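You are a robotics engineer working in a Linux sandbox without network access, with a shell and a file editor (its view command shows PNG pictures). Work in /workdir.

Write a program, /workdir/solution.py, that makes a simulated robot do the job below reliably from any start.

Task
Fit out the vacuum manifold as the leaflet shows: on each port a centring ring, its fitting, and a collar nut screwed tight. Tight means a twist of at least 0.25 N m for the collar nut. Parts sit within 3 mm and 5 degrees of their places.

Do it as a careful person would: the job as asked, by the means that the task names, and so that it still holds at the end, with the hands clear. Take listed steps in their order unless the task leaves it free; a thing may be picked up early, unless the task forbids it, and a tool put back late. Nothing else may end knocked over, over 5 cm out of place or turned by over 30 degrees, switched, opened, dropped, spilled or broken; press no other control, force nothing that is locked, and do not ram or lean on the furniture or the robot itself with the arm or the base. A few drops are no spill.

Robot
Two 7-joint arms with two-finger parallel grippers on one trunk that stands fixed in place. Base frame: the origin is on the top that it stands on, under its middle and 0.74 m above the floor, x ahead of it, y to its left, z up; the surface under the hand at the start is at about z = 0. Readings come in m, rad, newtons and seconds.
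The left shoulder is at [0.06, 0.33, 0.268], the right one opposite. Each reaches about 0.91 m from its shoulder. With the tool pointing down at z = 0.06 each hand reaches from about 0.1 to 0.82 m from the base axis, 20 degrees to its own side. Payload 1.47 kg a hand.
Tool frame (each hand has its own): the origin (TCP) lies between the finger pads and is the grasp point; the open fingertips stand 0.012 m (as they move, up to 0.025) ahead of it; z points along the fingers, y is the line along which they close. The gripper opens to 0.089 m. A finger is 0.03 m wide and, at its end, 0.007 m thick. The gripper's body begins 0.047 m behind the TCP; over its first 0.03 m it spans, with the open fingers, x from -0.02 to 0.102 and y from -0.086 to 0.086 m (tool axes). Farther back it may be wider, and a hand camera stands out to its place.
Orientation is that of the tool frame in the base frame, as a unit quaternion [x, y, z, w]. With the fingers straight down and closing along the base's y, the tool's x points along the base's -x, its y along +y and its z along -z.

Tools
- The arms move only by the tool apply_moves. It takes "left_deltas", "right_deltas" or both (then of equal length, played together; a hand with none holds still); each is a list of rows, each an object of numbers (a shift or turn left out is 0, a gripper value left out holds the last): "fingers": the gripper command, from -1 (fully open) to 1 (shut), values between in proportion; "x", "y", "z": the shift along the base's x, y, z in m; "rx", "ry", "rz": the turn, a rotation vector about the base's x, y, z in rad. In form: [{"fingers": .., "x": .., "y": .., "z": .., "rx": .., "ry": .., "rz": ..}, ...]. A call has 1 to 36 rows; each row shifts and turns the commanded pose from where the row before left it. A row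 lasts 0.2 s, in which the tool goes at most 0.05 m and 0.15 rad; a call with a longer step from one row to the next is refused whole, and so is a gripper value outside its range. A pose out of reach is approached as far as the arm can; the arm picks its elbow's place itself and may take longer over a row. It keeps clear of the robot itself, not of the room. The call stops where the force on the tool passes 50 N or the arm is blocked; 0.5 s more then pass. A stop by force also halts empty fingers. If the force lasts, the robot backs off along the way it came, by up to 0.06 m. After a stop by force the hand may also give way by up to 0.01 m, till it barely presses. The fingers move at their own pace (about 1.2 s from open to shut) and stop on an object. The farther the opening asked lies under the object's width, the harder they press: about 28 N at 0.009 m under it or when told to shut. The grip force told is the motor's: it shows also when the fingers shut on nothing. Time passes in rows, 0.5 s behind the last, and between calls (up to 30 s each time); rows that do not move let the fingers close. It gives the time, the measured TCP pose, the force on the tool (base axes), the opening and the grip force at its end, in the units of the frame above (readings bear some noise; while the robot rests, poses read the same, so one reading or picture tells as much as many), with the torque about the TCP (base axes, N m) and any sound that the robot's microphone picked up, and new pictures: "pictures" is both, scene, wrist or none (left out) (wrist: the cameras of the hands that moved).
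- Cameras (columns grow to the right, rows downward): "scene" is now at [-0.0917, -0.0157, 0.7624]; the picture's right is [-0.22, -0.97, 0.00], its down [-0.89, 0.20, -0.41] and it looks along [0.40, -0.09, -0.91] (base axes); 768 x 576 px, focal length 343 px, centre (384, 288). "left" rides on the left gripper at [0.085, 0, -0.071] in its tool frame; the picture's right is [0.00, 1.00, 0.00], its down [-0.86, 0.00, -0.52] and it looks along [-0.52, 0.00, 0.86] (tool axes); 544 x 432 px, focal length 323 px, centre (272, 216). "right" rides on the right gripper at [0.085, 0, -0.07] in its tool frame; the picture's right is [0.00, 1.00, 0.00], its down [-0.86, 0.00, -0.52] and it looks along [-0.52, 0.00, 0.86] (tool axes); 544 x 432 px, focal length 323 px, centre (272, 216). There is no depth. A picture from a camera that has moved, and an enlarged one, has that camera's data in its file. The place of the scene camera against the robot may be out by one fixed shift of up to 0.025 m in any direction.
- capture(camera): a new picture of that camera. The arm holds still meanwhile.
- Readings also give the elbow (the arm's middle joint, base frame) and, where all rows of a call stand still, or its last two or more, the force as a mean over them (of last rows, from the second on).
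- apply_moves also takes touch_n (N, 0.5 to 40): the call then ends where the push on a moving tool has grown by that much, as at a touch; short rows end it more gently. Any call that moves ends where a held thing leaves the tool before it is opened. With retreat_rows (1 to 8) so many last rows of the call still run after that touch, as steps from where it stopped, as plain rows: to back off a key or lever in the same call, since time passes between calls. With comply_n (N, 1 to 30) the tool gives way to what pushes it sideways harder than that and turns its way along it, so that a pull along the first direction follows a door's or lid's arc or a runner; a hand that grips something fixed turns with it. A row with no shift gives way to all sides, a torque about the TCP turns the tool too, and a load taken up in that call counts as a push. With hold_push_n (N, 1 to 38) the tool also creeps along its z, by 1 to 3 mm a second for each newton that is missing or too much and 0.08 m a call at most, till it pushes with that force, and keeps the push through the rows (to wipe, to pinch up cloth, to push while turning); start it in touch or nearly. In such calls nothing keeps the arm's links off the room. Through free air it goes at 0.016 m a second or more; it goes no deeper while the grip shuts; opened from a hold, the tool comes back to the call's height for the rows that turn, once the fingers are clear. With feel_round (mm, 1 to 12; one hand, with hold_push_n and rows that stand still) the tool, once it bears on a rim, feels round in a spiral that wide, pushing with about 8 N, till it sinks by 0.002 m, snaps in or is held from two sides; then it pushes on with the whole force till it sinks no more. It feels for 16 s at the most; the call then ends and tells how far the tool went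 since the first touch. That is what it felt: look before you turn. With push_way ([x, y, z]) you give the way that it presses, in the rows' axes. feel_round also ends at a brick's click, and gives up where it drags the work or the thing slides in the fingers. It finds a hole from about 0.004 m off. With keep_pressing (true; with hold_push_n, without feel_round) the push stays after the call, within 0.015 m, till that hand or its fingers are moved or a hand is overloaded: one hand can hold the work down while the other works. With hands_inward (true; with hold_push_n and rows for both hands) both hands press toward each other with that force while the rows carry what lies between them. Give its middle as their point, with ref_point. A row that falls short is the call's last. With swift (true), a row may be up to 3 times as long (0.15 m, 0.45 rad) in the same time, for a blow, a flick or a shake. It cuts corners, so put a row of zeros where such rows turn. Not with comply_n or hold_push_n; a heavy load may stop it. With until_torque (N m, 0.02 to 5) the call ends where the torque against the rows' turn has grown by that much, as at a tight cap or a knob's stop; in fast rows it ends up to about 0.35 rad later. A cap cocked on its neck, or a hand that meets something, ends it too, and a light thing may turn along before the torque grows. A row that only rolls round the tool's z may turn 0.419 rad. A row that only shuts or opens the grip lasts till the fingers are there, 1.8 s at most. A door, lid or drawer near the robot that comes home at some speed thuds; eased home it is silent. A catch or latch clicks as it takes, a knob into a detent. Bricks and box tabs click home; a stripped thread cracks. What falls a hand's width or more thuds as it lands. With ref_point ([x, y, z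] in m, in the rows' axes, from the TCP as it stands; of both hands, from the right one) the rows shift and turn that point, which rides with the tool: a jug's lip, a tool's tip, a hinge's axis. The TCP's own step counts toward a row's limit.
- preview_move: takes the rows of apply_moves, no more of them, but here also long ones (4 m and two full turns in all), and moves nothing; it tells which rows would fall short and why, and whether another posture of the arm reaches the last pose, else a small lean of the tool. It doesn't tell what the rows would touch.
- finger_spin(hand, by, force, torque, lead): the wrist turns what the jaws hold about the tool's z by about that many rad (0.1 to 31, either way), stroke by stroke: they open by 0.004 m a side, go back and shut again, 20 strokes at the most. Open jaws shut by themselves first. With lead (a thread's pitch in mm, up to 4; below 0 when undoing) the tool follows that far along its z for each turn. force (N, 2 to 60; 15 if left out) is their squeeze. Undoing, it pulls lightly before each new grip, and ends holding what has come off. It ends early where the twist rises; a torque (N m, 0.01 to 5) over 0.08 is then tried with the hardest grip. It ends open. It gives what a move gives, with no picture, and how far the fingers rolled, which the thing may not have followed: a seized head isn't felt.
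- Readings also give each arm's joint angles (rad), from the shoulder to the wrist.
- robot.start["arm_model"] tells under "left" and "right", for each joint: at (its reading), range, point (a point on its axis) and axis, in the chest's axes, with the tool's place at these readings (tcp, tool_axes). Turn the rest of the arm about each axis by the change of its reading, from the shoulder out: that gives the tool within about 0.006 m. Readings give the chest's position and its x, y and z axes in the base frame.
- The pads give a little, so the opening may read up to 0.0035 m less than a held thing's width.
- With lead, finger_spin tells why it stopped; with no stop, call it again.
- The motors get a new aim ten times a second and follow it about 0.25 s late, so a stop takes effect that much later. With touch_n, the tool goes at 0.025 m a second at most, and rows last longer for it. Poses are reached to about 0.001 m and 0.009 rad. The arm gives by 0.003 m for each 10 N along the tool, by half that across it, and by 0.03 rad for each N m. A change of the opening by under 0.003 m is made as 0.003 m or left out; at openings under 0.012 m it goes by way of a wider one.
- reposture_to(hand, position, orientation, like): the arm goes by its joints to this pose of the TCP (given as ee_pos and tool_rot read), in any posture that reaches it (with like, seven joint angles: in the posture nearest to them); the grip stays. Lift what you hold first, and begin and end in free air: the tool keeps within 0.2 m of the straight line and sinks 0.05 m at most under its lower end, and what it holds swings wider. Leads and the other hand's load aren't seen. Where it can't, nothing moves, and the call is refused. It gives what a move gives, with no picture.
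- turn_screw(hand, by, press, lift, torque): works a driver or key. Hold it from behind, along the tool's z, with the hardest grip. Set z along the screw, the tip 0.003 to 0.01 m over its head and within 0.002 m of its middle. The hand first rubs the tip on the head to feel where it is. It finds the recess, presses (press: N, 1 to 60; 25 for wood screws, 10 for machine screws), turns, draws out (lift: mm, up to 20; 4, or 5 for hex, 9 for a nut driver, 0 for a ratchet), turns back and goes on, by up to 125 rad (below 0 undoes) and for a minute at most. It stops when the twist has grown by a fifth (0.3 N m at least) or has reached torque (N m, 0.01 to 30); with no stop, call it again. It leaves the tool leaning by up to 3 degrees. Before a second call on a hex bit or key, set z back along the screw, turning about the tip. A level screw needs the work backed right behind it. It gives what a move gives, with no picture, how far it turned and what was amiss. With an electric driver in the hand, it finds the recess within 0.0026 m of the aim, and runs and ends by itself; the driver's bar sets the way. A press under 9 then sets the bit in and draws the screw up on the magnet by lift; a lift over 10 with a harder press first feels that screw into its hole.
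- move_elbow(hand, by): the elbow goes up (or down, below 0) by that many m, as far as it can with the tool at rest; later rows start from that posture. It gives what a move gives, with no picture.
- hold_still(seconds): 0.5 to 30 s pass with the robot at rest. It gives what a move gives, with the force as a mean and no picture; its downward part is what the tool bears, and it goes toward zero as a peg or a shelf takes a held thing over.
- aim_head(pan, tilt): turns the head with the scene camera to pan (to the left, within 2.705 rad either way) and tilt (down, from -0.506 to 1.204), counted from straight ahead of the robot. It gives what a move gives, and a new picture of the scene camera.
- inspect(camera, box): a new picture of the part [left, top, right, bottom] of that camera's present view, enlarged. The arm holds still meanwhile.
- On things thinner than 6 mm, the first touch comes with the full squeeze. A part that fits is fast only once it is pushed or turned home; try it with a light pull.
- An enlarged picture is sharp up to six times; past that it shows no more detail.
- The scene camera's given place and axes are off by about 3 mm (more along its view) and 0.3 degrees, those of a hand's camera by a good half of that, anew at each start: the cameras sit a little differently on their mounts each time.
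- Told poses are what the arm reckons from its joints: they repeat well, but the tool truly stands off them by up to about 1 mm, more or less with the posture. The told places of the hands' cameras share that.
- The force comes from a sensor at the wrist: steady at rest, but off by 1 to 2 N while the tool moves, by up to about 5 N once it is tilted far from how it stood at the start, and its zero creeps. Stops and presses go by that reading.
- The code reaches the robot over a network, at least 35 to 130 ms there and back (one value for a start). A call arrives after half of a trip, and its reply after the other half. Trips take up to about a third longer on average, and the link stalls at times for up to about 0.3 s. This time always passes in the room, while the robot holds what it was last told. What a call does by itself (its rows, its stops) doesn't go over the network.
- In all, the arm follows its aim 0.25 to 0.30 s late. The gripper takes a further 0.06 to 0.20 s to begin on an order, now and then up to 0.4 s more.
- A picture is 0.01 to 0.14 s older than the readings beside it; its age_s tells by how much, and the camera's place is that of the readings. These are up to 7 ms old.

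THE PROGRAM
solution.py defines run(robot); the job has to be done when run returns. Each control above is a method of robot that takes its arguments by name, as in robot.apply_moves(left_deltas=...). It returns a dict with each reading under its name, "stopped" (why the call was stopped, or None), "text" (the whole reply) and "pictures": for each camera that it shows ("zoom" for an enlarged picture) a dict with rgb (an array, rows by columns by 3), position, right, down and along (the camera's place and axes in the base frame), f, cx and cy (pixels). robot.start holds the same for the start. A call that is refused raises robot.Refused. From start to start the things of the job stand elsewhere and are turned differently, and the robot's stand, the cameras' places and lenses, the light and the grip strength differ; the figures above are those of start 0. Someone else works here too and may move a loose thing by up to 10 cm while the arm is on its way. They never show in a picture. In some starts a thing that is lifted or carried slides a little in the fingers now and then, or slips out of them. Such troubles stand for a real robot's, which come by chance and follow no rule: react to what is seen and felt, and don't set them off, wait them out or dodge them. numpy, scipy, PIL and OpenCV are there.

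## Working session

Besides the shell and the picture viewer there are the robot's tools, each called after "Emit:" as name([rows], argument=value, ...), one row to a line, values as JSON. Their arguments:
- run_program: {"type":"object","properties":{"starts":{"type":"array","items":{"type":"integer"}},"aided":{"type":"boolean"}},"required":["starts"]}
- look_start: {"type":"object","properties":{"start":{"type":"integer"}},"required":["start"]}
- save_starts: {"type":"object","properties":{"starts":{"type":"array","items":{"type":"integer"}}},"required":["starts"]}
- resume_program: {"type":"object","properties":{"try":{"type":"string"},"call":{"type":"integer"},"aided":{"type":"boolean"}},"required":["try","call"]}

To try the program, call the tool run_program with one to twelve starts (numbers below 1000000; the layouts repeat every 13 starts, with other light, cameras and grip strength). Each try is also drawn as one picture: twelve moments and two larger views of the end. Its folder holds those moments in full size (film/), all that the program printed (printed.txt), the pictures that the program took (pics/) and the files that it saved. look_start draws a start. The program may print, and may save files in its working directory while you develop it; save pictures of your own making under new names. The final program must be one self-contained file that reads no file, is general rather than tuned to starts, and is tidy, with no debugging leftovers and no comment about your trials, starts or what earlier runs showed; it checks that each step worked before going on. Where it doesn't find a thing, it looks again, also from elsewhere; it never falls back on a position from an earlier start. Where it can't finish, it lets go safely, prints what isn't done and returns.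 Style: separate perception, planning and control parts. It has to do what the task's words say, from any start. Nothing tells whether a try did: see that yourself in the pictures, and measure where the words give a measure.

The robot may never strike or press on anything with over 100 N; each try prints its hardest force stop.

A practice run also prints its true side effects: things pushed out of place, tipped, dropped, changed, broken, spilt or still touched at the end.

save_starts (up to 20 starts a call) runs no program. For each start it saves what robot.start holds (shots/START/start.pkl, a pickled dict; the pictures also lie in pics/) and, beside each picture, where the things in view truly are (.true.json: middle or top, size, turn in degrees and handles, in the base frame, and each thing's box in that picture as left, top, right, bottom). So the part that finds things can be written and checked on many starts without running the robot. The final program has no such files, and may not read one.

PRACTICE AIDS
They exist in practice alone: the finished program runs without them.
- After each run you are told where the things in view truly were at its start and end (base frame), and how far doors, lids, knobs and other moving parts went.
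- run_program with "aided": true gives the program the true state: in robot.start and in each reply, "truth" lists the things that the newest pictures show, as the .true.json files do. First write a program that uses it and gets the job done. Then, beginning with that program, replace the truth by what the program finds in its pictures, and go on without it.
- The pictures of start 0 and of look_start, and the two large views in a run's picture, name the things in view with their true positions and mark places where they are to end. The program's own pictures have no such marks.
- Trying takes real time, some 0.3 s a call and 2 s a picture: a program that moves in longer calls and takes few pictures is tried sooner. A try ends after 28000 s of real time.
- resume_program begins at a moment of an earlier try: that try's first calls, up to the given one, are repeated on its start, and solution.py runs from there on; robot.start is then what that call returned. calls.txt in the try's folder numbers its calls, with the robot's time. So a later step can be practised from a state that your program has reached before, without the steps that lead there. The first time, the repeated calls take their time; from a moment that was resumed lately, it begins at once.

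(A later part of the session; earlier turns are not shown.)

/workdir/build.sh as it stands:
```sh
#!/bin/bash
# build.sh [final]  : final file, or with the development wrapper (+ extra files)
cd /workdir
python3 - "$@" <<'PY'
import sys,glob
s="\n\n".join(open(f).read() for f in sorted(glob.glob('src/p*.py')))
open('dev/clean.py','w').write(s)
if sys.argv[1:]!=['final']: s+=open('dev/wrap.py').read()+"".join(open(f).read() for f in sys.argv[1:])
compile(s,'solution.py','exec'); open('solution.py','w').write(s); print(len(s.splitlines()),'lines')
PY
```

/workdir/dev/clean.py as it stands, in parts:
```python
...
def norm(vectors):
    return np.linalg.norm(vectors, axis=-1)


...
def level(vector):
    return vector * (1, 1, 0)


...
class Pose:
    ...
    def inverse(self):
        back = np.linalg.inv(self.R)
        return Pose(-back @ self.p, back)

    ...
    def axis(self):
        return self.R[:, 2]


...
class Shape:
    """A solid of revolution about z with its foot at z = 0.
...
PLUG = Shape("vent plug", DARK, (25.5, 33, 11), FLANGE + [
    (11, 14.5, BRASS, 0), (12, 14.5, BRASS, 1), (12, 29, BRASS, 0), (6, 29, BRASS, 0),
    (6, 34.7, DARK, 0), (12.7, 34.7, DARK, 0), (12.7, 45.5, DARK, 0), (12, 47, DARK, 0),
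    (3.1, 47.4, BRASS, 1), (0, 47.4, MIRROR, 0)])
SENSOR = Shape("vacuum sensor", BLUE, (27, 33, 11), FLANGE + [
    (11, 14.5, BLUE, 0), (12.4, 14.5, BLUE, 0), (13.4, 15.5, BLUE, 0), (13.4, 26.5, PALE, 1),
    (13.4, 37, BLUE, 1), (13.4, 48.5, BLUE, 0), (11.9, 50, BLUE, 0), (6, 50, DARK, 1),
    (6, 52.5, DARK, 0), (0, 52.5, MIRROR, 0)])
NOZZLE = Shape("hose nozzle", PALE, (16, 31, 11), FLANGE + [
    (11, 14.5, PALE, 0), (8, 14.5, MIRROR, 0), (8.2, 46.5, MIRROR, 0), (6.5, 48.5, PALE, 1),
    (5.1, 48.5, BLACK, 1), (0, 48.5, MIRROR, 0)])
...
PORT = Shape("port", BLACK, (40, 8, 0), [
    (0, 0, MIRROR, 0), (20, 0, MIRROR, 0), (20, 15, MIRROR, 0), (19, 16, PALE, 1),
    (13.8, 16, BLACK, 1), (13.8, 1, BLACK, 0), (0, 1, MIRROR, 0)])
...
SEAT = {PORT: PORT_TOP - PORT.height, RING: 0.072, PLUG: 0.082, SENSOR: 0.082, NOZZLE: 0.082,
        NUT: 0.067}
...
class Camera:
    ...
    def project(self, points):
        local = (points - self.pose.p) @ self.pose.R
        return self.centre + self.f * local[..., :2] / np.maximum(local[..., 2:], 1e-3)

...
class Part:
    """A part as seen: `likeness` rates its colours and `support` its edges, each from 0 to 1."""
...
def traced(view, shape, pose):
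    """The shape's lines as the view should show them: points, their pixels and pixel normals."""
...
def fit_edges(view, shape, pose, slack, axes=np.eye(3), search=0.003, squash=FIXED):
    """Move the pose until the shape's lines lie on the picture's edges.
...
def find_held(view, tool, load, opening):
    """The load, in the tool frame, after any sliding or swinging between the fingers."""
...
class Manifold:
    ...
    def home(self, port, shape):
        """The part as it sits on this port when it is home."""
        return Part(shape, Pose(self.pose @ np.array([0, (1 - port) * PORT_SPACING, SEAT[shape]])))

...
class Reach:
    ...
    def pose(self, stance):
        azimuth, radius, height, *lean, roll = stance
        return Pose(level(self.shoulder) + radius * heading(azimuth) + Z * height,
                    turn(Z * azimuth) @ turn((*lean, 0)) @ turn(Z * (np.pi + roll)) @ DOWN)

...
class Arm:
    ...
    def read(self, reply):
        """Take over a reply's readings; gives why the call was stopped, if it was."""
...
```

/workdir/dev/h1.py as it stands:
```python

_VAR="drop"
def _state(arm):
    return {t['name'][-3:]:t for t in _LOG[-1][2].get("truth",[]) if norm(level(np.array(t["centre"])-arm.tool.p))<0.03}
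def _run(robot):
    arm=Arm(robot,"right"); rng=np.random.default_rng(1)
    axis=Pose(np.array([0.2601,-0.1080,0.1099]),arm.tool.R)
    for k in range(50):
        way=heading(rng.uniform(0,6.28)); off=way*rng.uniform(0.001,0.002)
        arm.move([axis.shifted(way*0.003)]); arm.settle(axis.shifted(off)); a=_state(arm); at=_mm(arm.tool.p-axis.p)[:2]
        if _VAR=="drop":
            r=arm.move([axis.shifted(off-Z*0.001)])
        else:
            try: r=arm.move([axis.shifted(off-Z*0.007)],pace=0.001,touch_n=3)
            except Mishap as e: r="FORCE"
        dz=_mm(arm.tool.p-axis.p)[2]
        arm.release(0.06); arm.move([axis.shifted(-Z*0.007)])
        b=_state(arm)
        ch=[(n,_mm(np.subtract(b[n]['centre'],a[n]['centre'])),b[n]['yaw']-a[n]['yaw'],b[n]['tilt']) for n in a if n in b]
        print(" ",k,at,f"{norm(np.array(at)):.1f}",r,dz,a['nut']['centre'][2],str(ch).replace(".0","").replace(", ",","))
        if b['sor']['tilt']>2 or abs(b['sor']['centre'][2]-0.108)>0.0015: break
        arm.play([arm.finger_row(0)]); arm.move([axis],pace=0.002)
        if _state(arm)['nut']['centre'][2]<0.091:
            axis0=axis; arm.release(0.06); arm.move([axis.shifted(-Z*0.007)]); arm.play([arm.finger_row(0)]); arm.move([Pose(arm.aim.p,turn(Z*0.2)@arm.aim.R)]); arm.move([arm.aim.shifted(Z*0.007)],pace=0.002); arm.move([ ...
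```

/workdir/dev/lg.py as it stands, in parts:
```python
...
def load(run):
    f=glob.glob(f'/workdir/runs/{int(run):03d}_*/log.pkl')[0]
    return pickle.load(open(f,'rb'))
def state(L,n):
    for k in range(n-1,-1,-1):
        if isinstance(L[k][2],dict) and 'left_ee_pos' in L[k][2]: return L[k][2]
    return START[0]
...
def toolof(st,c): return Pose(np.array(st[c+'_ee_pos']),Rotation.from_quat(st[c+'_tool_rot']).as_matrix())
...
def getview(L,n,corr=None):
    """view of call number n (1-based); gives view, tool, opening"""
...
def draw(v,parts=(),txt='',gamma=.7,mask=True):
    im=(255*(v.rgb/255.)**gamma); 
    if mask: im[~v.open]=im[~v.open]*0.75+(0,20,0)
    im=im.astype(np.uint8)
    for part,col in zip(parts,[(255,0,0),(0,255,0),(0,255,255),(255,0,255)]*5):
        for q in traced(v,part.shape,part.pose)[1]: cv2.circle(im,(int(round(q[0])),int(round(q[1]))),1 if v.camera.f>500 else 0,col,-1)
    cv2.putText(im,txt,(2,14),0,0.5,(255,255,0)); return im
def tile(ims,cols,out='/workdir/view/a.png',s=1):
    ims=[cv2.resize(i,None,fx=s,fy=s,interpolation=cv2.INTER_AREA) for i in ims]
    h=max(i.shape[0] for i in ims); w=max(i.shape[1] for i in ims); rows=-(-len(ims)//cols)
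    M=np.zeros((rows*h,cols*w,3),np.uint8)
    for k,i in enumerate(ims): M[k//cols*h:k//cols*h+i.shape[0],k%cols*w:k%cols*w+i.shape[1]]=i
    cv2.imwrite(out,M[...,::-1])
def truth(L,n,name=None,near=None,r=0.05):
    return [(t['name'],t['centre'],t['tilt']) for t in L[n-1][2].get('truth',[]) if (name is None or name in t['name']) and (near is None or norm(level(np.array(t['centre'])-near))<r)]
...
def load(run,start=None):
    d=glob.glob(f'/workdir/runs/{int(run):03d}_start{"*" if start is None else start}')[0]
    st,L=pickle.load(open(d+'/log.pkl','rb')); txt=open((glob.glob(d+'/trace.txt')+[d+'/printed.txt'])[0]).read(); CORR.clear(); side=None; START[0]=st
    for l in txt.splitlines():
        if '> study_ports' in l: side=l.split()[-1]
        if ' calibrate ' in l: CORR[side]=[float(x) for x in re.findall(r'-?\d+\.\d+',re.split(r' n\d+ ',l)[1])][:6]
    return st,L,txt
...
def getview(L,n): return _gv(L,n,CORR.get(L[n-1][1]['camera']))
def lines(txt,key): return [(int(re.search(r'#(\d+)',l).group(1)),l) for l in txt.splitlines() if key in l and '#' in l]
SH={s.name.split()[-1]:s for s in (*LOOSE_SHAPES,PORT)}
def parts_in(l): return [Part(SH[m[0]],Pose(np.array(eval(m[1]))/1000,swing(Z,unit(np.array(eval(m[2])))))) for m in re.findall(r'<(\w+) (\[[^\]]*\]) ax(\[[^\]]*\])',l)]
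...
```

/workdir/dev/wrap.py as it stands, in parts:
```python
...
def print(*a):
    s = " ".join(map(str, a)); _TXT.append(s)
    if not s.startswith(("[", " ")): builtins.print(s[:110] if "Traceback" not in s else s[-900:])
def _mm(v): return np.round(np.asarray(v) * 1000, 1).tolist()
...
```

Emit:
resume_program(try="015_start21", call=233, aided=true)

```text
start 21: the program ran to its end; ended at 432 s after 22 calls; force stops 0; side effects: none; picture: runs/019_start21/film.png
truly, at the start (base frame, m): centring ring middle [0.347, -0.041, 0.007], turned 88.0 degrees; vent plug middle [0.443, 0.181, 0.024], turned 10.0 degrees; centring ring middle [0.403, -0.047, 0.007], turned 3.0 degrees; vacuum sensor middle [0.347, 0.046, 0.026], turned -8.0 degrees; centring ring middle [0.289, 0.182, 0.007], turned 11.0 degrees; hose nozzle middle [0.145, -0.093, 0.024], turned -59.0 degrees; collar nut middle [0.4, -0.15, 0.013], turned 120.0 degrees; collar nut middle [0.144, -0.188, 0.013], turned 71.0 degrees; collar nut middle [0.323, -0.334, 0.013], turned -71.0 degrees; leaflet middle [0.56, -0.173, 0.133], turned -91.0 degrees; stirrer gland middle [0.262, -0.469, 0.077], turned -90.0 degrees; stem thermometer middle [0.2, -0.469, 0.049], turned -90.0 degrees; paddle stirrer middle [0.475, -0.565, 0.09], turned -90.0 degrees; gland cap middle [0.3, -0.58, 0.007], turned -90.0 degrees; scrap tray middle [0.29, 0.287, 0.018], turned -90.0 degrees
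truly, at the end (base frame, m): centring ring middle [0.26, -0.198, 0.079], turned 142.0 degrees; vent plug middle [0.26, -0.018, 0.106], turned -31.0 degrees; centring ring middle [0.312, -0.163, 0.008], turned 78.0 degrees; hose nozzle middle [0.26, -0.198, 0.106], turned -51.0 degrees; collar nut middle [0.26, -0.018, 0.08], turned 140.0 degrees; collar nut middle [0.144, -0.188, 0.013], turned 71.0 degrees; hand nut middle [0.26, 0.518, 0.084], turned -90.0 degrees; leaflet middle [0.561, -0.173, 0.133], turned -91.0 degrees; pump cover middle [0.26, 0.472, 0.077], turned -90.0 degrees; hand nut middle [0.26, 0.426, 0.084], turned -90.0 degrees; bearing plate middle [0.26, 0.472, 0.061], turned -90.0 degrees; wear plate middle [0.26, 0.472, 0.052], turned -90.0 degrees; stem thermometer middle [0.2, -0.469, 0.049], turned -90.0 degrees; scrap tray middle [0.29, 0.287, 0.018], turned -90.0 degrees; leaflet middle [0.539, 0.472, 0.133], turned -90.0 degrees
Traceback (most recent call last):
  File "solution.py", line 1745, in run
    try: _run(proxy)
         ~~~~^^^^^^^
  File "solution.py", line 1770, in _run
    if b['sor']['tilt']>2 or abs(b['sor']['centre'][2]-0.108)>0.0015: break
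       ~^^^^^^^
KeyError: 'sor'

sim 432.4 real 28 cpu 1 calls 20 pics 0
```

```bash
cd /workdir; cut -c1-150 runs/019*/trace.txt | head -55
```

```text
  0 [-1.5, 0.0] 1.5 False -1.1 0.094 [('sor',[2,-1,0],0,0),('nut',[1,0,-8],-8,0)]
  1 [1.2, 1.5] 1.9 False -0.5 0.093 [('sor',[0,0,0],0,0),('nut',[-1,-2,-7],0,0)]
  2 [-0.7, 1.6] 1.7 False -1.4 0.094 []
Traceback (most recent call last):
  File "solution.py", line 1745, in run
    try: _run(proxy)
         ~~~~^^^^^^^
  File "solution.py", line 1770, in _run
    if b['sor']['tilt']>2 or abs(b['sor']['centre'][2]-0.108)>0.0015: break
       ~^^^^^^^
KeyError: 'sor'

sim 432.4 real 28 cpu 1 calls 20 pics 0
```

```bash
cd /workdir; python3 - <<'E'
exec(open('dev/lg.py').read())
st,L,txt=load(19,21)
for n in range(1,21):
    name,k,r=L[n-1]
    print(n,r['time_s'],r['right_ee_pos'],r['right_opening'],r['right_ft_force'],[(t['name'][-3:],t['centre'],t['yaw'],t['tilt']) for t in r['truth'] if t['name'] in ('vacuum sensor','collar nut','centring ring') and abs(t['centre'][1]+0.018)>0.004 and abs(t['centre'][1]+0.193)>0.007],{k:v for k,v in r.items() if 'sound' in k or 'heard' in k})
E
```

```text
1 409.7 [0.2576, -0.1086, 0.1092] 0.05 [0.6, 0.4, -1.9] [('sor', [0.259, -0.108, 0.108], -28.0, 0), ('nut', [0.258, -0.109, 0.093], -21.0, 0)] {}
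2 410.7 [0.2576, -0.1077, 0.1097] 0.05 [0.3, -0.2, -1.9] [('sor', [0.259, -0.108, 0.108], -28.0, 0), ('nut', [0.258, -0.108, 0.093], -21.0, 0)] {}
3 411.7 [0.2586, -0.108, 0.1103] 0.05 [0.0, -0.1, -1.8] [('sor', [0.259, -0.108, 0.108], -28.0, 0), ('nut', [0.259, -0.108, 0.094], -21.0, 0)] {}
4 412.7 [0.2577, -0.1078, 0.1088] 0.05 [0.4, 0.0, -1.8] [('sor', [0.259, -0.108, 0.108], -27.0, 0), ('nut', [0.258, -0.108, 0.092], -21.0, 0)] {}
5 413.9 [0.2581, -0.1081, 0.109] 0.0605 [-0.1, -0.1, -0.3] [('sor', [0.261, -0.109, 0.108], -28.0, 0), ('nut', [0.26, -0.108, 0.086], -29.0, 0)] {}
6 414.9 [0.2603, -0.1083, 0.1033] 0.0605 [-0.2, -0.1, -0.2] [('sor', [0.261, -0.109, 0.108], -28.0, 0), ('nut', [0.26, -0.108, 0.086], -29.0, 0)] {}
7 416.8 [0.2603, -0.1082, 0.1033] 0.0493 [-0.2, 0.1, 0.0] [('sor', [0.261, -0.109, 0.108], -28.0, 0), ('nut', [0.26, -0.108, 0.086], -29.0, 0)] {}
8 418.4 [0.26, -0.1087, 0.1096] 0.0493 [-0.4, -0.1, -1.7] [('sor', [0.261, -0.109, 0.108], -28.0, 0), ('nut', [0.26, -0.108, 0.092], -29.0, 0)] {}
9 419.4 [0.2624, -0.1054, 0.1097] 0.0493 [-0.8, -0.8, -1.8] [('sor', [0.261, -0.106, 0.108], -29.0, 2), ('nut', [0.262, -0.105, 0.093], -29.0, 0)] {}
10 420.4 [0.2613, -0.1065, 0.1103] 0.0493 [-0.1, 0.1, -1.9] [('sor', [0.261, -0.107, 0.108], -29.0, 0), ('nut', [0.261, -0.106, 0.093], -29.0, 0)] {}
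11 421.4 [0.2609, -0.1062, 0.1094] 0.0493 [0.0, 0.0, -1.8] [('sor', [0.261, -0.107, 0.108], -29.0, 0), ('nut', [0.261, -0.106, 0.092], -29.0, 1)] {}
12 422.6 [0.2612, -0.1064, 0.1087] 0.0598 [0.1, 0.0, -0.2] [('sor', [0.261, -0.107, 0.108], -29.0, 0), ('nut', [0.26, -0.108, 0.086], -29.0, 0)] {}
13 423.7 [0.2604, -0.1079, 0.1021] 0.0598 [-0.1, 0.0, -0.5] [('sor', [0.261, -0.107, 0.108], -29.0, 0), ('nut', [0.26, -0.108, 0.086], -29.0, 0)] {}
14 425.6 [0.2603, -0.108, 0.1022] 0.049 [-0.1, -0.1, -0.3] [('sor', [0.261, -0.107, 0.108], -29.0, 0), ('nut', [0.26, -0.108, 0.086], -29.0, 0)] {}
15 427.2 [0.2602, -0.1084, 0.11] 0.049 [-0.1, 0.0, -2.0] [('sor', [0.26, -0.107, 0.108], -29.0, 0), ('nut', [0.26, -0.108, 0.094], -29.0, 0)] {}
16 428.2 [0.2592, -0.1056, 0.1105] 0.049 [0.4, -0.8, -1.8] [('sor', [0.26, -0.106, 0.108], -29.0, 1), ('nut', [0.259, -0.105, 0.094], -29.0, 0)] {}
17 429.2 [0.2594, -0.1064, 0.1098] 0.049 [0.1, -0.1, -2.0] [('sor', [0.26, -0.107, 0.108], -29.0, 0), ('nut', [0.259, -0.106, 0.094], -29.0, 0)] {}
18 430.2 [0.2593, -0.1064, 0.1085] 0.049 [0.0, -0.1, -2.0] [('sor', [0.26, -0.107, 0.108], -29.0, 0), ('nut', [0.259, -0.106, 0.092], -29.0, 0)] {}
19 431.4 [0.2603, -0.1067, 0.1088] 0.0598 [0.2, 0.0, -0.5] [('sor', [0.447, -0.165, 0.02], -8.0, 109), ('nut', [0.446, -0.142, 0.026], -4.0, 97)] {}
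20 432.4 [0.2601, -0.1077, 0.103] 0.0598 [0.1, 0.0, -0.3] [('sor', [0.448, -0.162, 0.021], -3.0, 102), ('nut', [0.447, -0.139, 0.025], 1.0, 90)] {}
```

View /workdir/runs/019_start21/film.png

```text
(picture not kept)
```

```bash
cd /workdir; python3 - <<'E'
s=open('/workdir/dev/h1.py').read()
s=s.replace('_VAR="drop"','_VAR="held"').replace("if b['sor']['tilt']>2","if 'sor' not in b or b['sor']['tilt']>2")
s=s.replace("        dz=_mm(arm.tool.p-axis.p)[2]\n","        dz=_mm(arm.tool.p-axis.p)[2]; c=_state(arm).get('nut'); dz=(dz,c and c['centre'][2],c and c['tilt'])\n")
open('/workdir/dev/h1.py','w').write(s)
E
bash build.sh dev/h1.py
```

```text
1773 lines
```

Emit:
resume_program(try="015_start21", call=233, aided=true)

```text
start 21: the program ran to its end; ended at 425 s after 14 calls; force stops 0; side effects: none; picture: runs/020_start21/film.png
truly, at the start (base frame, m): centring ring middle [0.347, -0.041, 0.007], turned 88.0 degrees; vent plug middle [0.443, 0.181, 0.024], turned 10.0 degrees; centring ring middle [0.403, -0.047, 0.007], turned 3.0 degrees; vacuum sensor middle [0.347, 0.046, 0.026], turned -8.0 degrees; centring ring middle [0.289, 0.182, 0.007], turned 11.0 degrees; hose nozzle middle [0.145, -0.093, 0.024], turned -59.0 degrees; collar nut middle [0.4, -0.15, 0.013], turned 120.0 degrees; collar nut middle [0.144, -0.188, 0.013], turned 71.0 degrees; collar nut middle [0.323, -0.334, 0.013], turned -71.0 degrees; leaflet middle [0.56, -0.173, 0.133], turned -91.0 degrees; stirrer gland middle [0.262, -0.469, 0.077], turned -90.0 degrees; stem thermometer middle [0.2, -0.469, 0.049], turned -90.0 degrees; paddle stirrer middle [0.475, -0.565, 0.09], turned -90.0 degrees; gland cap middle [0.3, -0.58, 0.007], turned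 -90.0 degrees; scrap tray middle [0.29, 0.287, 0.018], turned -90.0 degrees
truly, at the end (base frame, m): centring ring middle [0.26, -0.198, 0.079], turned 142.0 degrees; vent plug middle [0.26, -0.018, 0.106], turned -31.0 degrees; vacuum sensor middle [0.263, -0.108, 0.11], turned -20.0 degrees; hose nozzle middle [0.26, -0.198, 0.106], turned -51.0 degrees; collar nut middle [0.26, -0.018, 0.08], turned 140.0 degrees; collar nut middle [0.144, -0.188, 0.013], turned 71.0 degrees; collar nut middle [0.26, -0.108, 0.086], turned -8.0 degrees; hand nut middle [0.26, 0.518, 0.084], turned -90.0 degrees; leaflet middle [0.56, -0.173, 0.133], turned -91.0 degrees; pump cover middle [0.26, 0.472, 0.077], turned -90.0 degrees; hand nut middle [0.26, 0.426, 0.084], turned -90.0 degrees; bearing plate middle [0.26, 0.472, 0.061], turned -90.0 degrees; wear plate middle [0.26, 0.472, 0.052], turned -90.0 degrees; stem thermometer middle [0.2, -0.469, 0.049], turned -90.0 degrees; scrap tray middle [0.29, 0.287, 0.018], turned -90.0 degrees; leaflet middle [0.539, 0.472, 0.133], turned -90.0 degrees
sim 424.8 real 17 cpu 0 calls 12 pics 0
```

```bash
cd /workdir; cut -c1-150 runs/020*/trace.txt | head -55
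```

```text
  0 [-1.8, -0.6] 1.9 True (-5.2, 0.086, 0) 0.093 [('sor',[1,0,0],0,0),('nut',[1,1,-7],6,0)]
  1 [1.1, 1.5] 1.9 True (-4.1, 0.086, 0) 0.091 [('sor',[2,-1,2],7,10),('nut',[-2,-1,-5],7,0)]
sim 424.8 real 17 cpu 0 calls 12 pics 0
```

```bash
cd /workdir; cat > dev/errs.py <<'E'
exec(open('/workdir/dev/lg.py').read())
rows={}
for d in sorted(sum((glob.glob(f'/workdir/runs/{int(r):03d}_start*') for r in sys.argv[1:]),[])):
    run,s=d.split('/')[-1].split('_start'); st,L,txt=load(run,s)
    seated=[np.array(t['centre']) for n in range(len(L)) if isinstance(L[n][2],dict) for t in L[n][2].get('truth',[]) if t['name']=='collar nut' and abs(t['centre'][2]-0.080)<0.0015 and t['tilt']==0]
    lu=lines(txt,' line_up '); lo=lines(txt,' lower_onto '); fh=dict(lines(txt,' find_held '))
    out=[]
    for n,l in lo:
        if '-> True' not in l: continue
        k,ll=max((k,ll) for k,ll in lu if k<n); home,seen=parts_in(ll); load_=parts_in(fh[k])[-1]
        side=L[k-1][1]['camera']; tool=toolof(state(L,n-1),side)
        port=[p for p in seated if norm(level(p-home.pose.p))<0.006]
        if not port: continue
        port=port[-1]
        tr=truth(L,n-1,load_.shape.name,tool.p,0.01)
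        if not tr: continue
        t=np.array(max(tr,key=lambda t:t[1][2])[1]); held=tool@load_.middle
        tb=truth(L,k,seen.shape.name,tool.p,0.01); tb=np.array(min(tb,key=lambda t:t[1][2])[1]) if tb else port
        R=tool.R
        e_rel=((t-tb)-(held-seen.middle))@R; e_home=((t-port)-(held-home.middle))@R; off=(tb-port)@R; wander=(held-seen.middle)@R
        rows.setdefault('fit' if load_.shape in (PLUG,SENSOR,NOZZLE) else load_.shape.name,[]).append(np.r_[e_rel[:2],e_home[:2],off[:2],wander[:2],((seen.middle-home.middle)@R)[:2]]*1000)
        out.append(f"{side[0]}{load_.shape.name.split()[-1][:3]}({e_rel[0]*1000:+.1f},{e_rel[1]*1000:+.1f})")
    print(run,s,' '.join(out))
np.set_printoptions(precision=2,suppress=True,linewidth=200)
print('cols: e_rel xy | e_home xy | below-port xy | wander xy | seen-home xy')
for k,v in rows.items(): v=np.array(v); print(k,len(v),'mean',v.mean(0),'\n      sd',v.std(0))
E
python3 dev/errs.py 14 15
```

```text
014 12 
015 12 rrin(-0.1,-0.3) rrin(+0.0,+0.1) rrin(-0.1,-0.0) rplu(-0.4,-0.1) rsen(-0.1,-0.1) rnoz(-0.8,-0.9) rnut(+0.4,+0.7) rnut(-0.0,-0.3) rnut(+1.3,-0.7)
015 19 lrin(+0.1,-0.4) lrin(+0.2,-0.0) lrin(+0.1,+0.7) lplu(-0.6,+0.1) lsen(+0.2,-0.3) lnoz(-0.8,-0.0) lnut(+0.1,-0.2) rnut(+0.7,-0.1) rnut(-0.4,-0.2)
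015 20 lrin(+0.1,+0.5) lrin(-0.1,+0.2) rrin(+0.4,-0.2) rplu(-0.4,-0.0) rsen(-1.1,-1.0) rnoz(-0.7,-1.2) rnut(+1.2,+0.3) rnut(+0.1,+0.2) rnut(+0.4,+0.1)
015 21 lrin(+0.1,+0.4) lplu(-0.8,-0.2) lnut(+0.4,+0.2)
015 22 lrin(+0.3,+0.4) lrin(+0.3,+0.1) lrin(-0.1,-0.3) lplu(-1.2,+1.1) lsen(-0.0,+0.1) lnoz(-0.4,+1.1) lnut(+0.4,+0.1) lnut(-0.7,-0.9) lnut(-0.3,-0.7)
015 23 lrin(+0.0,+0.1) lrin(-0.0,-0.1) lrin(+0.0,+0.1) lplu(-0.1,+0.2) lsen(-1.4,-0.2) lnoz(-0.9,-0.2) lnut(+0.8,-0.3) lnut(+0.7,+0.5) lnut(-0.2,+0.7)
015 24 lrin(+0.2,-0.3) lrin(-0.6,+0.5) lrin(-0.3,+0.3) lplu(-1.6,+0.2) rsen(-0.9,+0.7) rnoz(-1.3,+0.2) rnut(+0.4,+0.5) lnut(+1.1,+0.3)
015 25 rrin(-0.1,-0.2) rrin(+0.1,+0.2) rrin(+0.2,+0.2) rplu(+0.1,+0.1) rsen(-0.5,+0.6) rnoz(-0.2,+0.1) rnut(+0.1,-0.1) rnut(+0.3,-0.1) rnut(+1.3,-0.3)
015 27 
015 28 lrin(+0.4,+0.2) lrin(+0.5,+0.1) lrin(+0.1,-0.2) rplu(+0.1,+0.1) rsen(-0.5,+0.1) rnoz(-0.8,+0.1) rnut(+0.5,-0.1) rnut(+0.1,-0.0) lnut(-0.2,+0.1)
015 29 lrin(+0.3,-0.3) lplu(-0.8,+0.1) lsen(-1.3,-0.1) lnoz(+0.1,+0.3) lnut(-0.2,-0.5) lnut(+0.7,-0.2) lnut(+0.0,+0.0)
015 30 lrin(+0.1,+0.1) lrin(-0.2,+0.1) lrin(+0.0,-0.0) lplu(-0.6,-0.4) lsen(-1.4,-0.3) lnoz(-0.1,+0.7) lnut(+0.2,+0.4) lnut(+0.9,-0.7) rnut(+0.5,+0.0)
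cols: e_rel xy | e_home xy | below-port xy | wander xy | seen-home xy
centring ring 29 mean [ 0.07  0.06  0.04  0.09  0.    0.   -0.03  0.02  0.03 -0.02] 
      sd [0.23 0.28 0.39 0.47 0.   0.   0.31 0.24 0.26 0.38]
fit 31 mean [-0.62  0.02 -0.62 -0.05  0.01  0.03  0.1  -0.02  0.01  0.1 ] 
      sd [0.49 0.5  0.59 0.61 0.25 0.51 0.4  0.34 0.53 0.41]
collar nut 30 mean [ 0.36 -0.04  0.17  0.09  0.09  0.23 -0.02  0.07  0.27  0.1 ] 
      sd [0.5  0.4  0.77 0.59 0.65 0.53 0.23 0.36 0.57 0.55]
```

```bash
cd /workdir; cat > dev/errs2.py <<'E'
exec(open('/workdir/dev/lg.py').read())
def cases(runs):
  for d in sorted(sum((glob.glob(f'/workdir/runs/{int(r):03d}_start*') for r in runs),[])):
    run,s=d.split('/')[-1].split('_start'); st,L,txt=load(run,s)
    seated=[np.array(t['centre']) for n in range(len(L)) if isinstance(L[n][2],dict) for t in L[n][2].get('truth',[]) if t['name']=='collar nut' and abs(t['centre'][2]-0.080)<0.0015 and t['tilt']==0]
    lu=lines(txt,' line_up '); lo=lines(txt,' lower_onto '); fh=dict(lines(txt,' find_held '))
    for n,l in lo:
        if '-> True' not in l: continue
        k,ll=max((k,ll) for k,ll in lu if k<n); home,seen=parts_in(ll); load0,load_=parts_in(fh[k])
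        side=L[k-1][1]['camera']; tool=toolof(state(L,n-1),side)
        port=[p for p in seated if norm(level(p-home.pose.p))<0.006]
        if not port: continue
        port=port[-1]
        tr=truth(L,n-1,load_.shape.name,tool.p,0.01)
        if not tr: continue
        t=np.array(max(tr,key=lambda t:t[1][2])[1])
        tb=truth(L,k,seen.shape.name,tool.p,0.01); tb=np.array(min(tb,key=lambda t:t[1][2])[1]) if tb else port
        v,tool0,op=getview(L,k)
        v.rgb=v.rgb.astype(np.uint8)
        yield dict(id=(run,s,k,side),v=v,tool0=tool0,op=op,tool=tool,t=t,tb=tb,port=port,load=(load0.shape.name.split()[-1],load0.pose),home=(home.shape.name.split()[-1],home.pose))
if __name__=='__main__': pickle.dump(list(cases(sys.argv[1:])),open('/workdir/dev/lineups.pkl','wb'))
E
python3 dev/errs2.py 15; ls -la dev/lineups.pkl; python3 - <<'E'
exec(open('/workdir/dev/lg.py').read())
C=pickle.load(open('/workdir/dev/lineups.pkl','rb'))
ims=[]
for c in [c for c in C if c['load'][0]=='nut'][3:9]:
    v=c['v']; v.rgb=v.rgb.astype(np.float32)
    home=Part(SH[c['home'][0]],c['home'][1]); port=Part(PORT,Pose(level(home.pose.p)+Z*SEAT[PORT]))
    ims.append(draw(v,[],str(c['id'])))
tile(ims,3)
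E
```

```text
-rw-r--r-- 1 agent agent 84718314 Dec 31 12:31 dev/lineups.pkl
```

View /workdir/view/a.png

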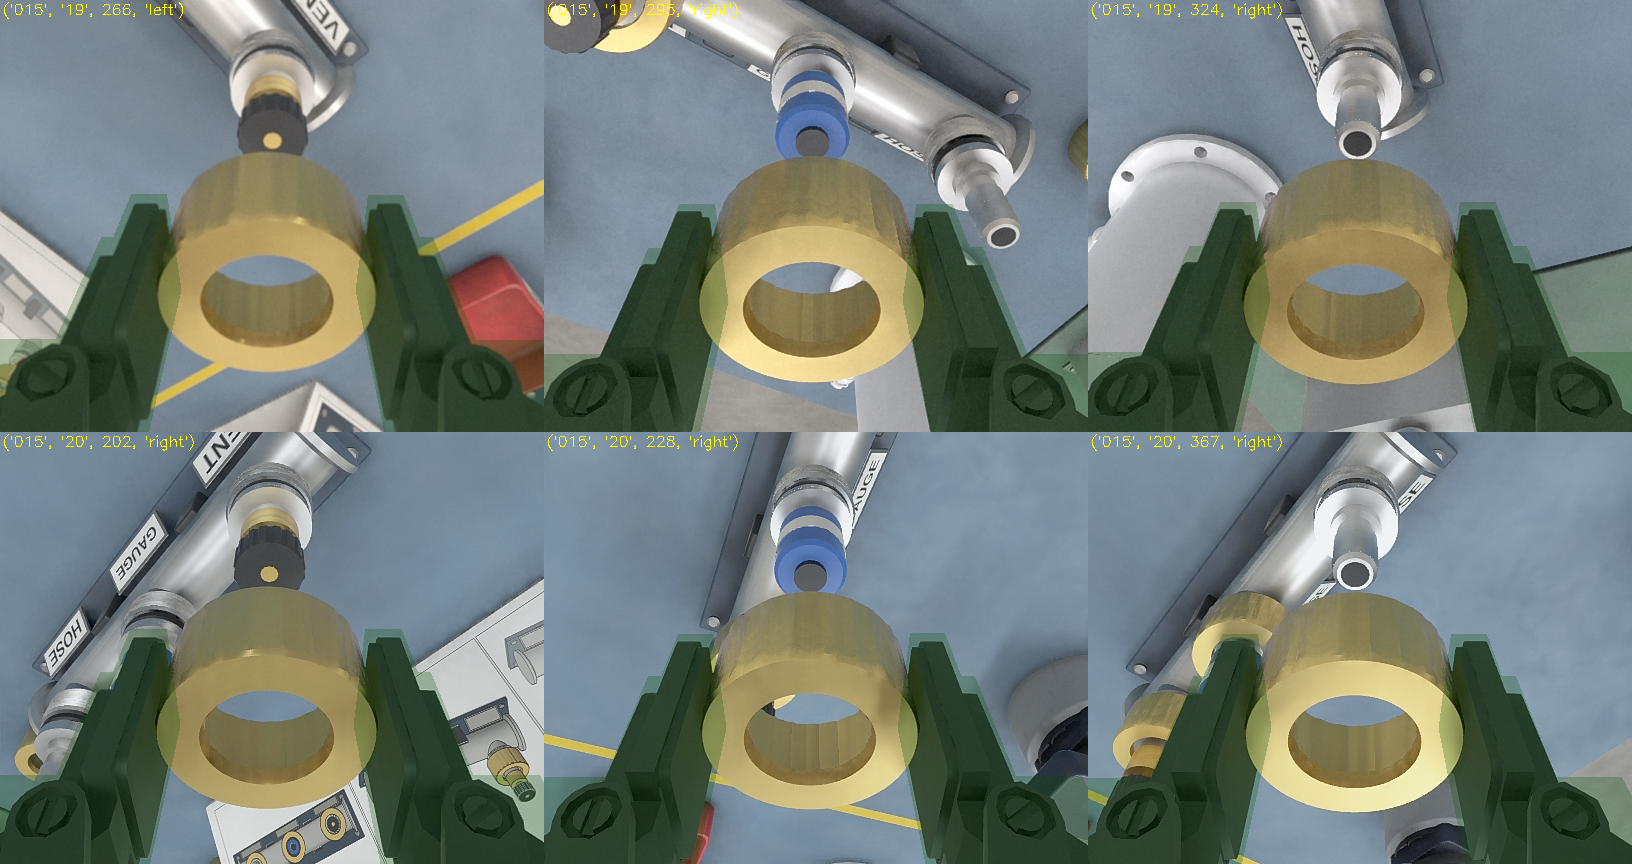

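```bash
cd /workdir; cat > dev/errs3.py <<'E'
exec(open('/workdir/dev/lg.py').read())
CS=pickle.load(open('/workdir/dev/lineups.pkl','rb'))
np.set_printoptions(precision=2,suppress=True,linewidth=200)
def vary(shape,f):
    rows=np.c_[shape.corners*1000,shape.finish,shape.creased]; rows=f(rows.copy())
    return Shape(shape.name,shape.cue,(shape.width*1000,shape.waist[2]*1000,shape.overlap*1000),rows)
def view(c):
    v=copy.copy(c['v']); v.rgb=v.rgb.astype(np.float32); return v
def held_err(name,shape):
    out=[]
    for c in CS:
        if c['load'][0]!=name: continue
        v=view(c); l0=Part(shape,c['load'][1]); l=find_held(v,c['tool0'],l0,c['op'])
        fr,_=fit_edges(v,shape,c['tool0']@l.pose,(0.01,0.01,0.01,1e-6,1e-6,1e-6),c['tool0'].R)
        e=((c['t']-c['port'])-(c['tool']@l.middle-c['home'][1].p))@c['tool'].R
        out.append([e[0]*1000,e[1]*1000,l.support,((c['tool0'].inverse()@fr).p-l.pose.p)[2]*1000,(l.middle-l0.middle)[0]*1000,(l.middle-l0.middle)[1]*1000])
    out=np.array(out); return len(out),np.median(out,0),out.mean(0),out.std(0)
E
python3 - <<'E'
exec(open('/workdir/dev/errs3.py').read())
for name in ('plug','sensor','nozzle','nut'):
    for dz in (0,-0.25,-0.5,-0.75):
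        def f(r):
            r[r[:,1]>8.5,1]+=dz; return r
        print(name,dz,*held_err(name,vary(SH[name],f)))
E
```

```text
plug 0 11 [-0.48  0.37  0.82 -0.49  0.3   0.01] [-0.73  0.1   0.84 -0.44  0.12  0.02] [0.75 0.75 0.07 0.4  0.45 0.34]
plug -0.25 11 [-0.64  0.38  0.81 -0.56  0.08  0.01] [-0.63  0.1   0.81 -0.54  0.03  0.02] [0.85 0.76 0.05 0.41 0.55 0.34]
plug -0.5 11 [ 0.05  0.39  0.75 -0.94 -0.54  0.03] [-0.25  0.09  0.72 -0.88 -0.35  0.03] [0.7  0.75 0.07 0.42 0.56 0.34]
plug -0.75 11 [-0.67  0.36  0.77 -0.82 -0.14  0.05] [-0.53  0.08  0.75 -0.71 -0.08  0.03] [1.06 0.75 0.08 0.58 0.81 0.35]
sensor 0 10 [-0.58 -0.07  0.79  1.06 -0.26  0.  ] [-0.58 -0.08  0.8   1.01 -0.29  0.02] [0.41 0.43 0.06 0.28 0.36 0.33]
sensor -0.25 10 [-0.4  -0.08  0.86  0.72 -0.42  0.01] [-0.42 -0.08  0.86  0.64 -0.46  0.01] [0.41 0.43 0.04 0.28 0.37 0.33]
sensor -0.5 10 [-0.24 -0.09  0.88  0.38 -0.57  0.02] [-0.25 -0.07  0.87  0.31 -0.63  0.01] [0.39 0.43 0.03 0.29 0.38 0.34]
sensor -0.75 10 [-0.03 -0.08  0.88  0.1  -0.78  0.01] [-0.03 -0.07  0.88  0.03 -0.85  0.01] [0.38 0.42 0.03 0.28 0.39 0.34]
nozzle 0 10 [-0.52 -0.12  0.81  0.07 -0.2   0.2 ] [-0.72 -0.19  0.81  0.03 -0.17  0.17] [0.63 0.53 0.05 0.19 0.41 0.37]
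nozzle -0.25 10 [-0.38 -0.1   0.83 -0.34 -0.41  0.18] [-0.46 -0.18  0.83 -0.34 -0.43  0.16] [0.69 0.54 0.05 0.2  0.45 0.36]
nozzle -0.5 10 [-0.01 -0.08  0.78 -0.61 -0.73  0.17] [-0.1  -0.17  0.78 -0.57 -0.79  0.15] [0.67 0.53 0.04 0.34 0.44 0.35]
nozzle -0.75 10 [ 0.19 -0.07  0.76 -0.75 -1.04  0.15] [ 0.02 -0.17  0.74 -0.82 -0.91  0.15] [0.68 0.52 0.04 0.27 0.61 0.37]
nut 0 30 [ 0.23  0.09  0.88  0.33  0.08 -0.13] [ 0.16  0.09  0.86  0.31  0.08 -0.1 ] [0.75 0.59 0.05 0.33 0.34 0.42]
nut -0.25 30 [ 0.43  0.08  0.88  0.01 -0.1  -0.13] [ 0.35  0.09  0.87 -0.02 -0.11 -0.11] [0.75 0.59 0.02 0.33 0.35 0.41]
nut -0.5 30 [ 0.63  0.08  0.87 -0.3  -0.32 -0.13] [ 0.54  0.09  0.86 -0.33 -0.3  -0.11] [0.76 0.58 0.04 0.34 0.35 0.4 ]
nut -0.75 30 [ 0.83  0.04  0.81 -0.61 -0.55 -0.12] [ 0.75  0.09  0.79 -0.63 -0.51 -0.1 ] [0.76 0.58 0.08 0.34 0.34 0.4 ]
```

```bash
cd /workdir; python3 - <<'E'
exec(open('/workdir/dev/errs3.py').read())
ims=[]
for name in ('plug','sensor','nozzle'):
    def f(r):
        r[r[:,1]>8.5,1]-=0.5 if name!='plug' else 0.4; return r
    shape=vary(SH[name],f)
    for c in [c for c in CS if c['load'][0]==name][1:3]:
        v=view(c); l=find_held(v,c['tool0'],Part(shape,c['load'][1]),c['op']); pose=c['tool0']@l.pose
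        px=v.camera.project(pose@shape.hull); m=(px.min(0)+px.max(0))/2; x0,y0=(m-(100,130)).astype(int).clip(0)
        im=cv2.resize((255*(v.rgb/255)**0.7).astype(np.uint8)[y0:y0+260,x0:x0+200],None,fx=2.6,fy=2.6,interpolation=cv2.INTER_CUBIC)
        for q in traced(v,shape,pose)[1]: cv2.circle(im,tuple(np.round((q-(x0,y0)+0.5)*2.6-0.5).astype(int).tolist()),1,(255,0,0),-1)
        ims.append(im)
tile(ims[::2]+ims[1::2],3)
E
```

```text
(no output)
```

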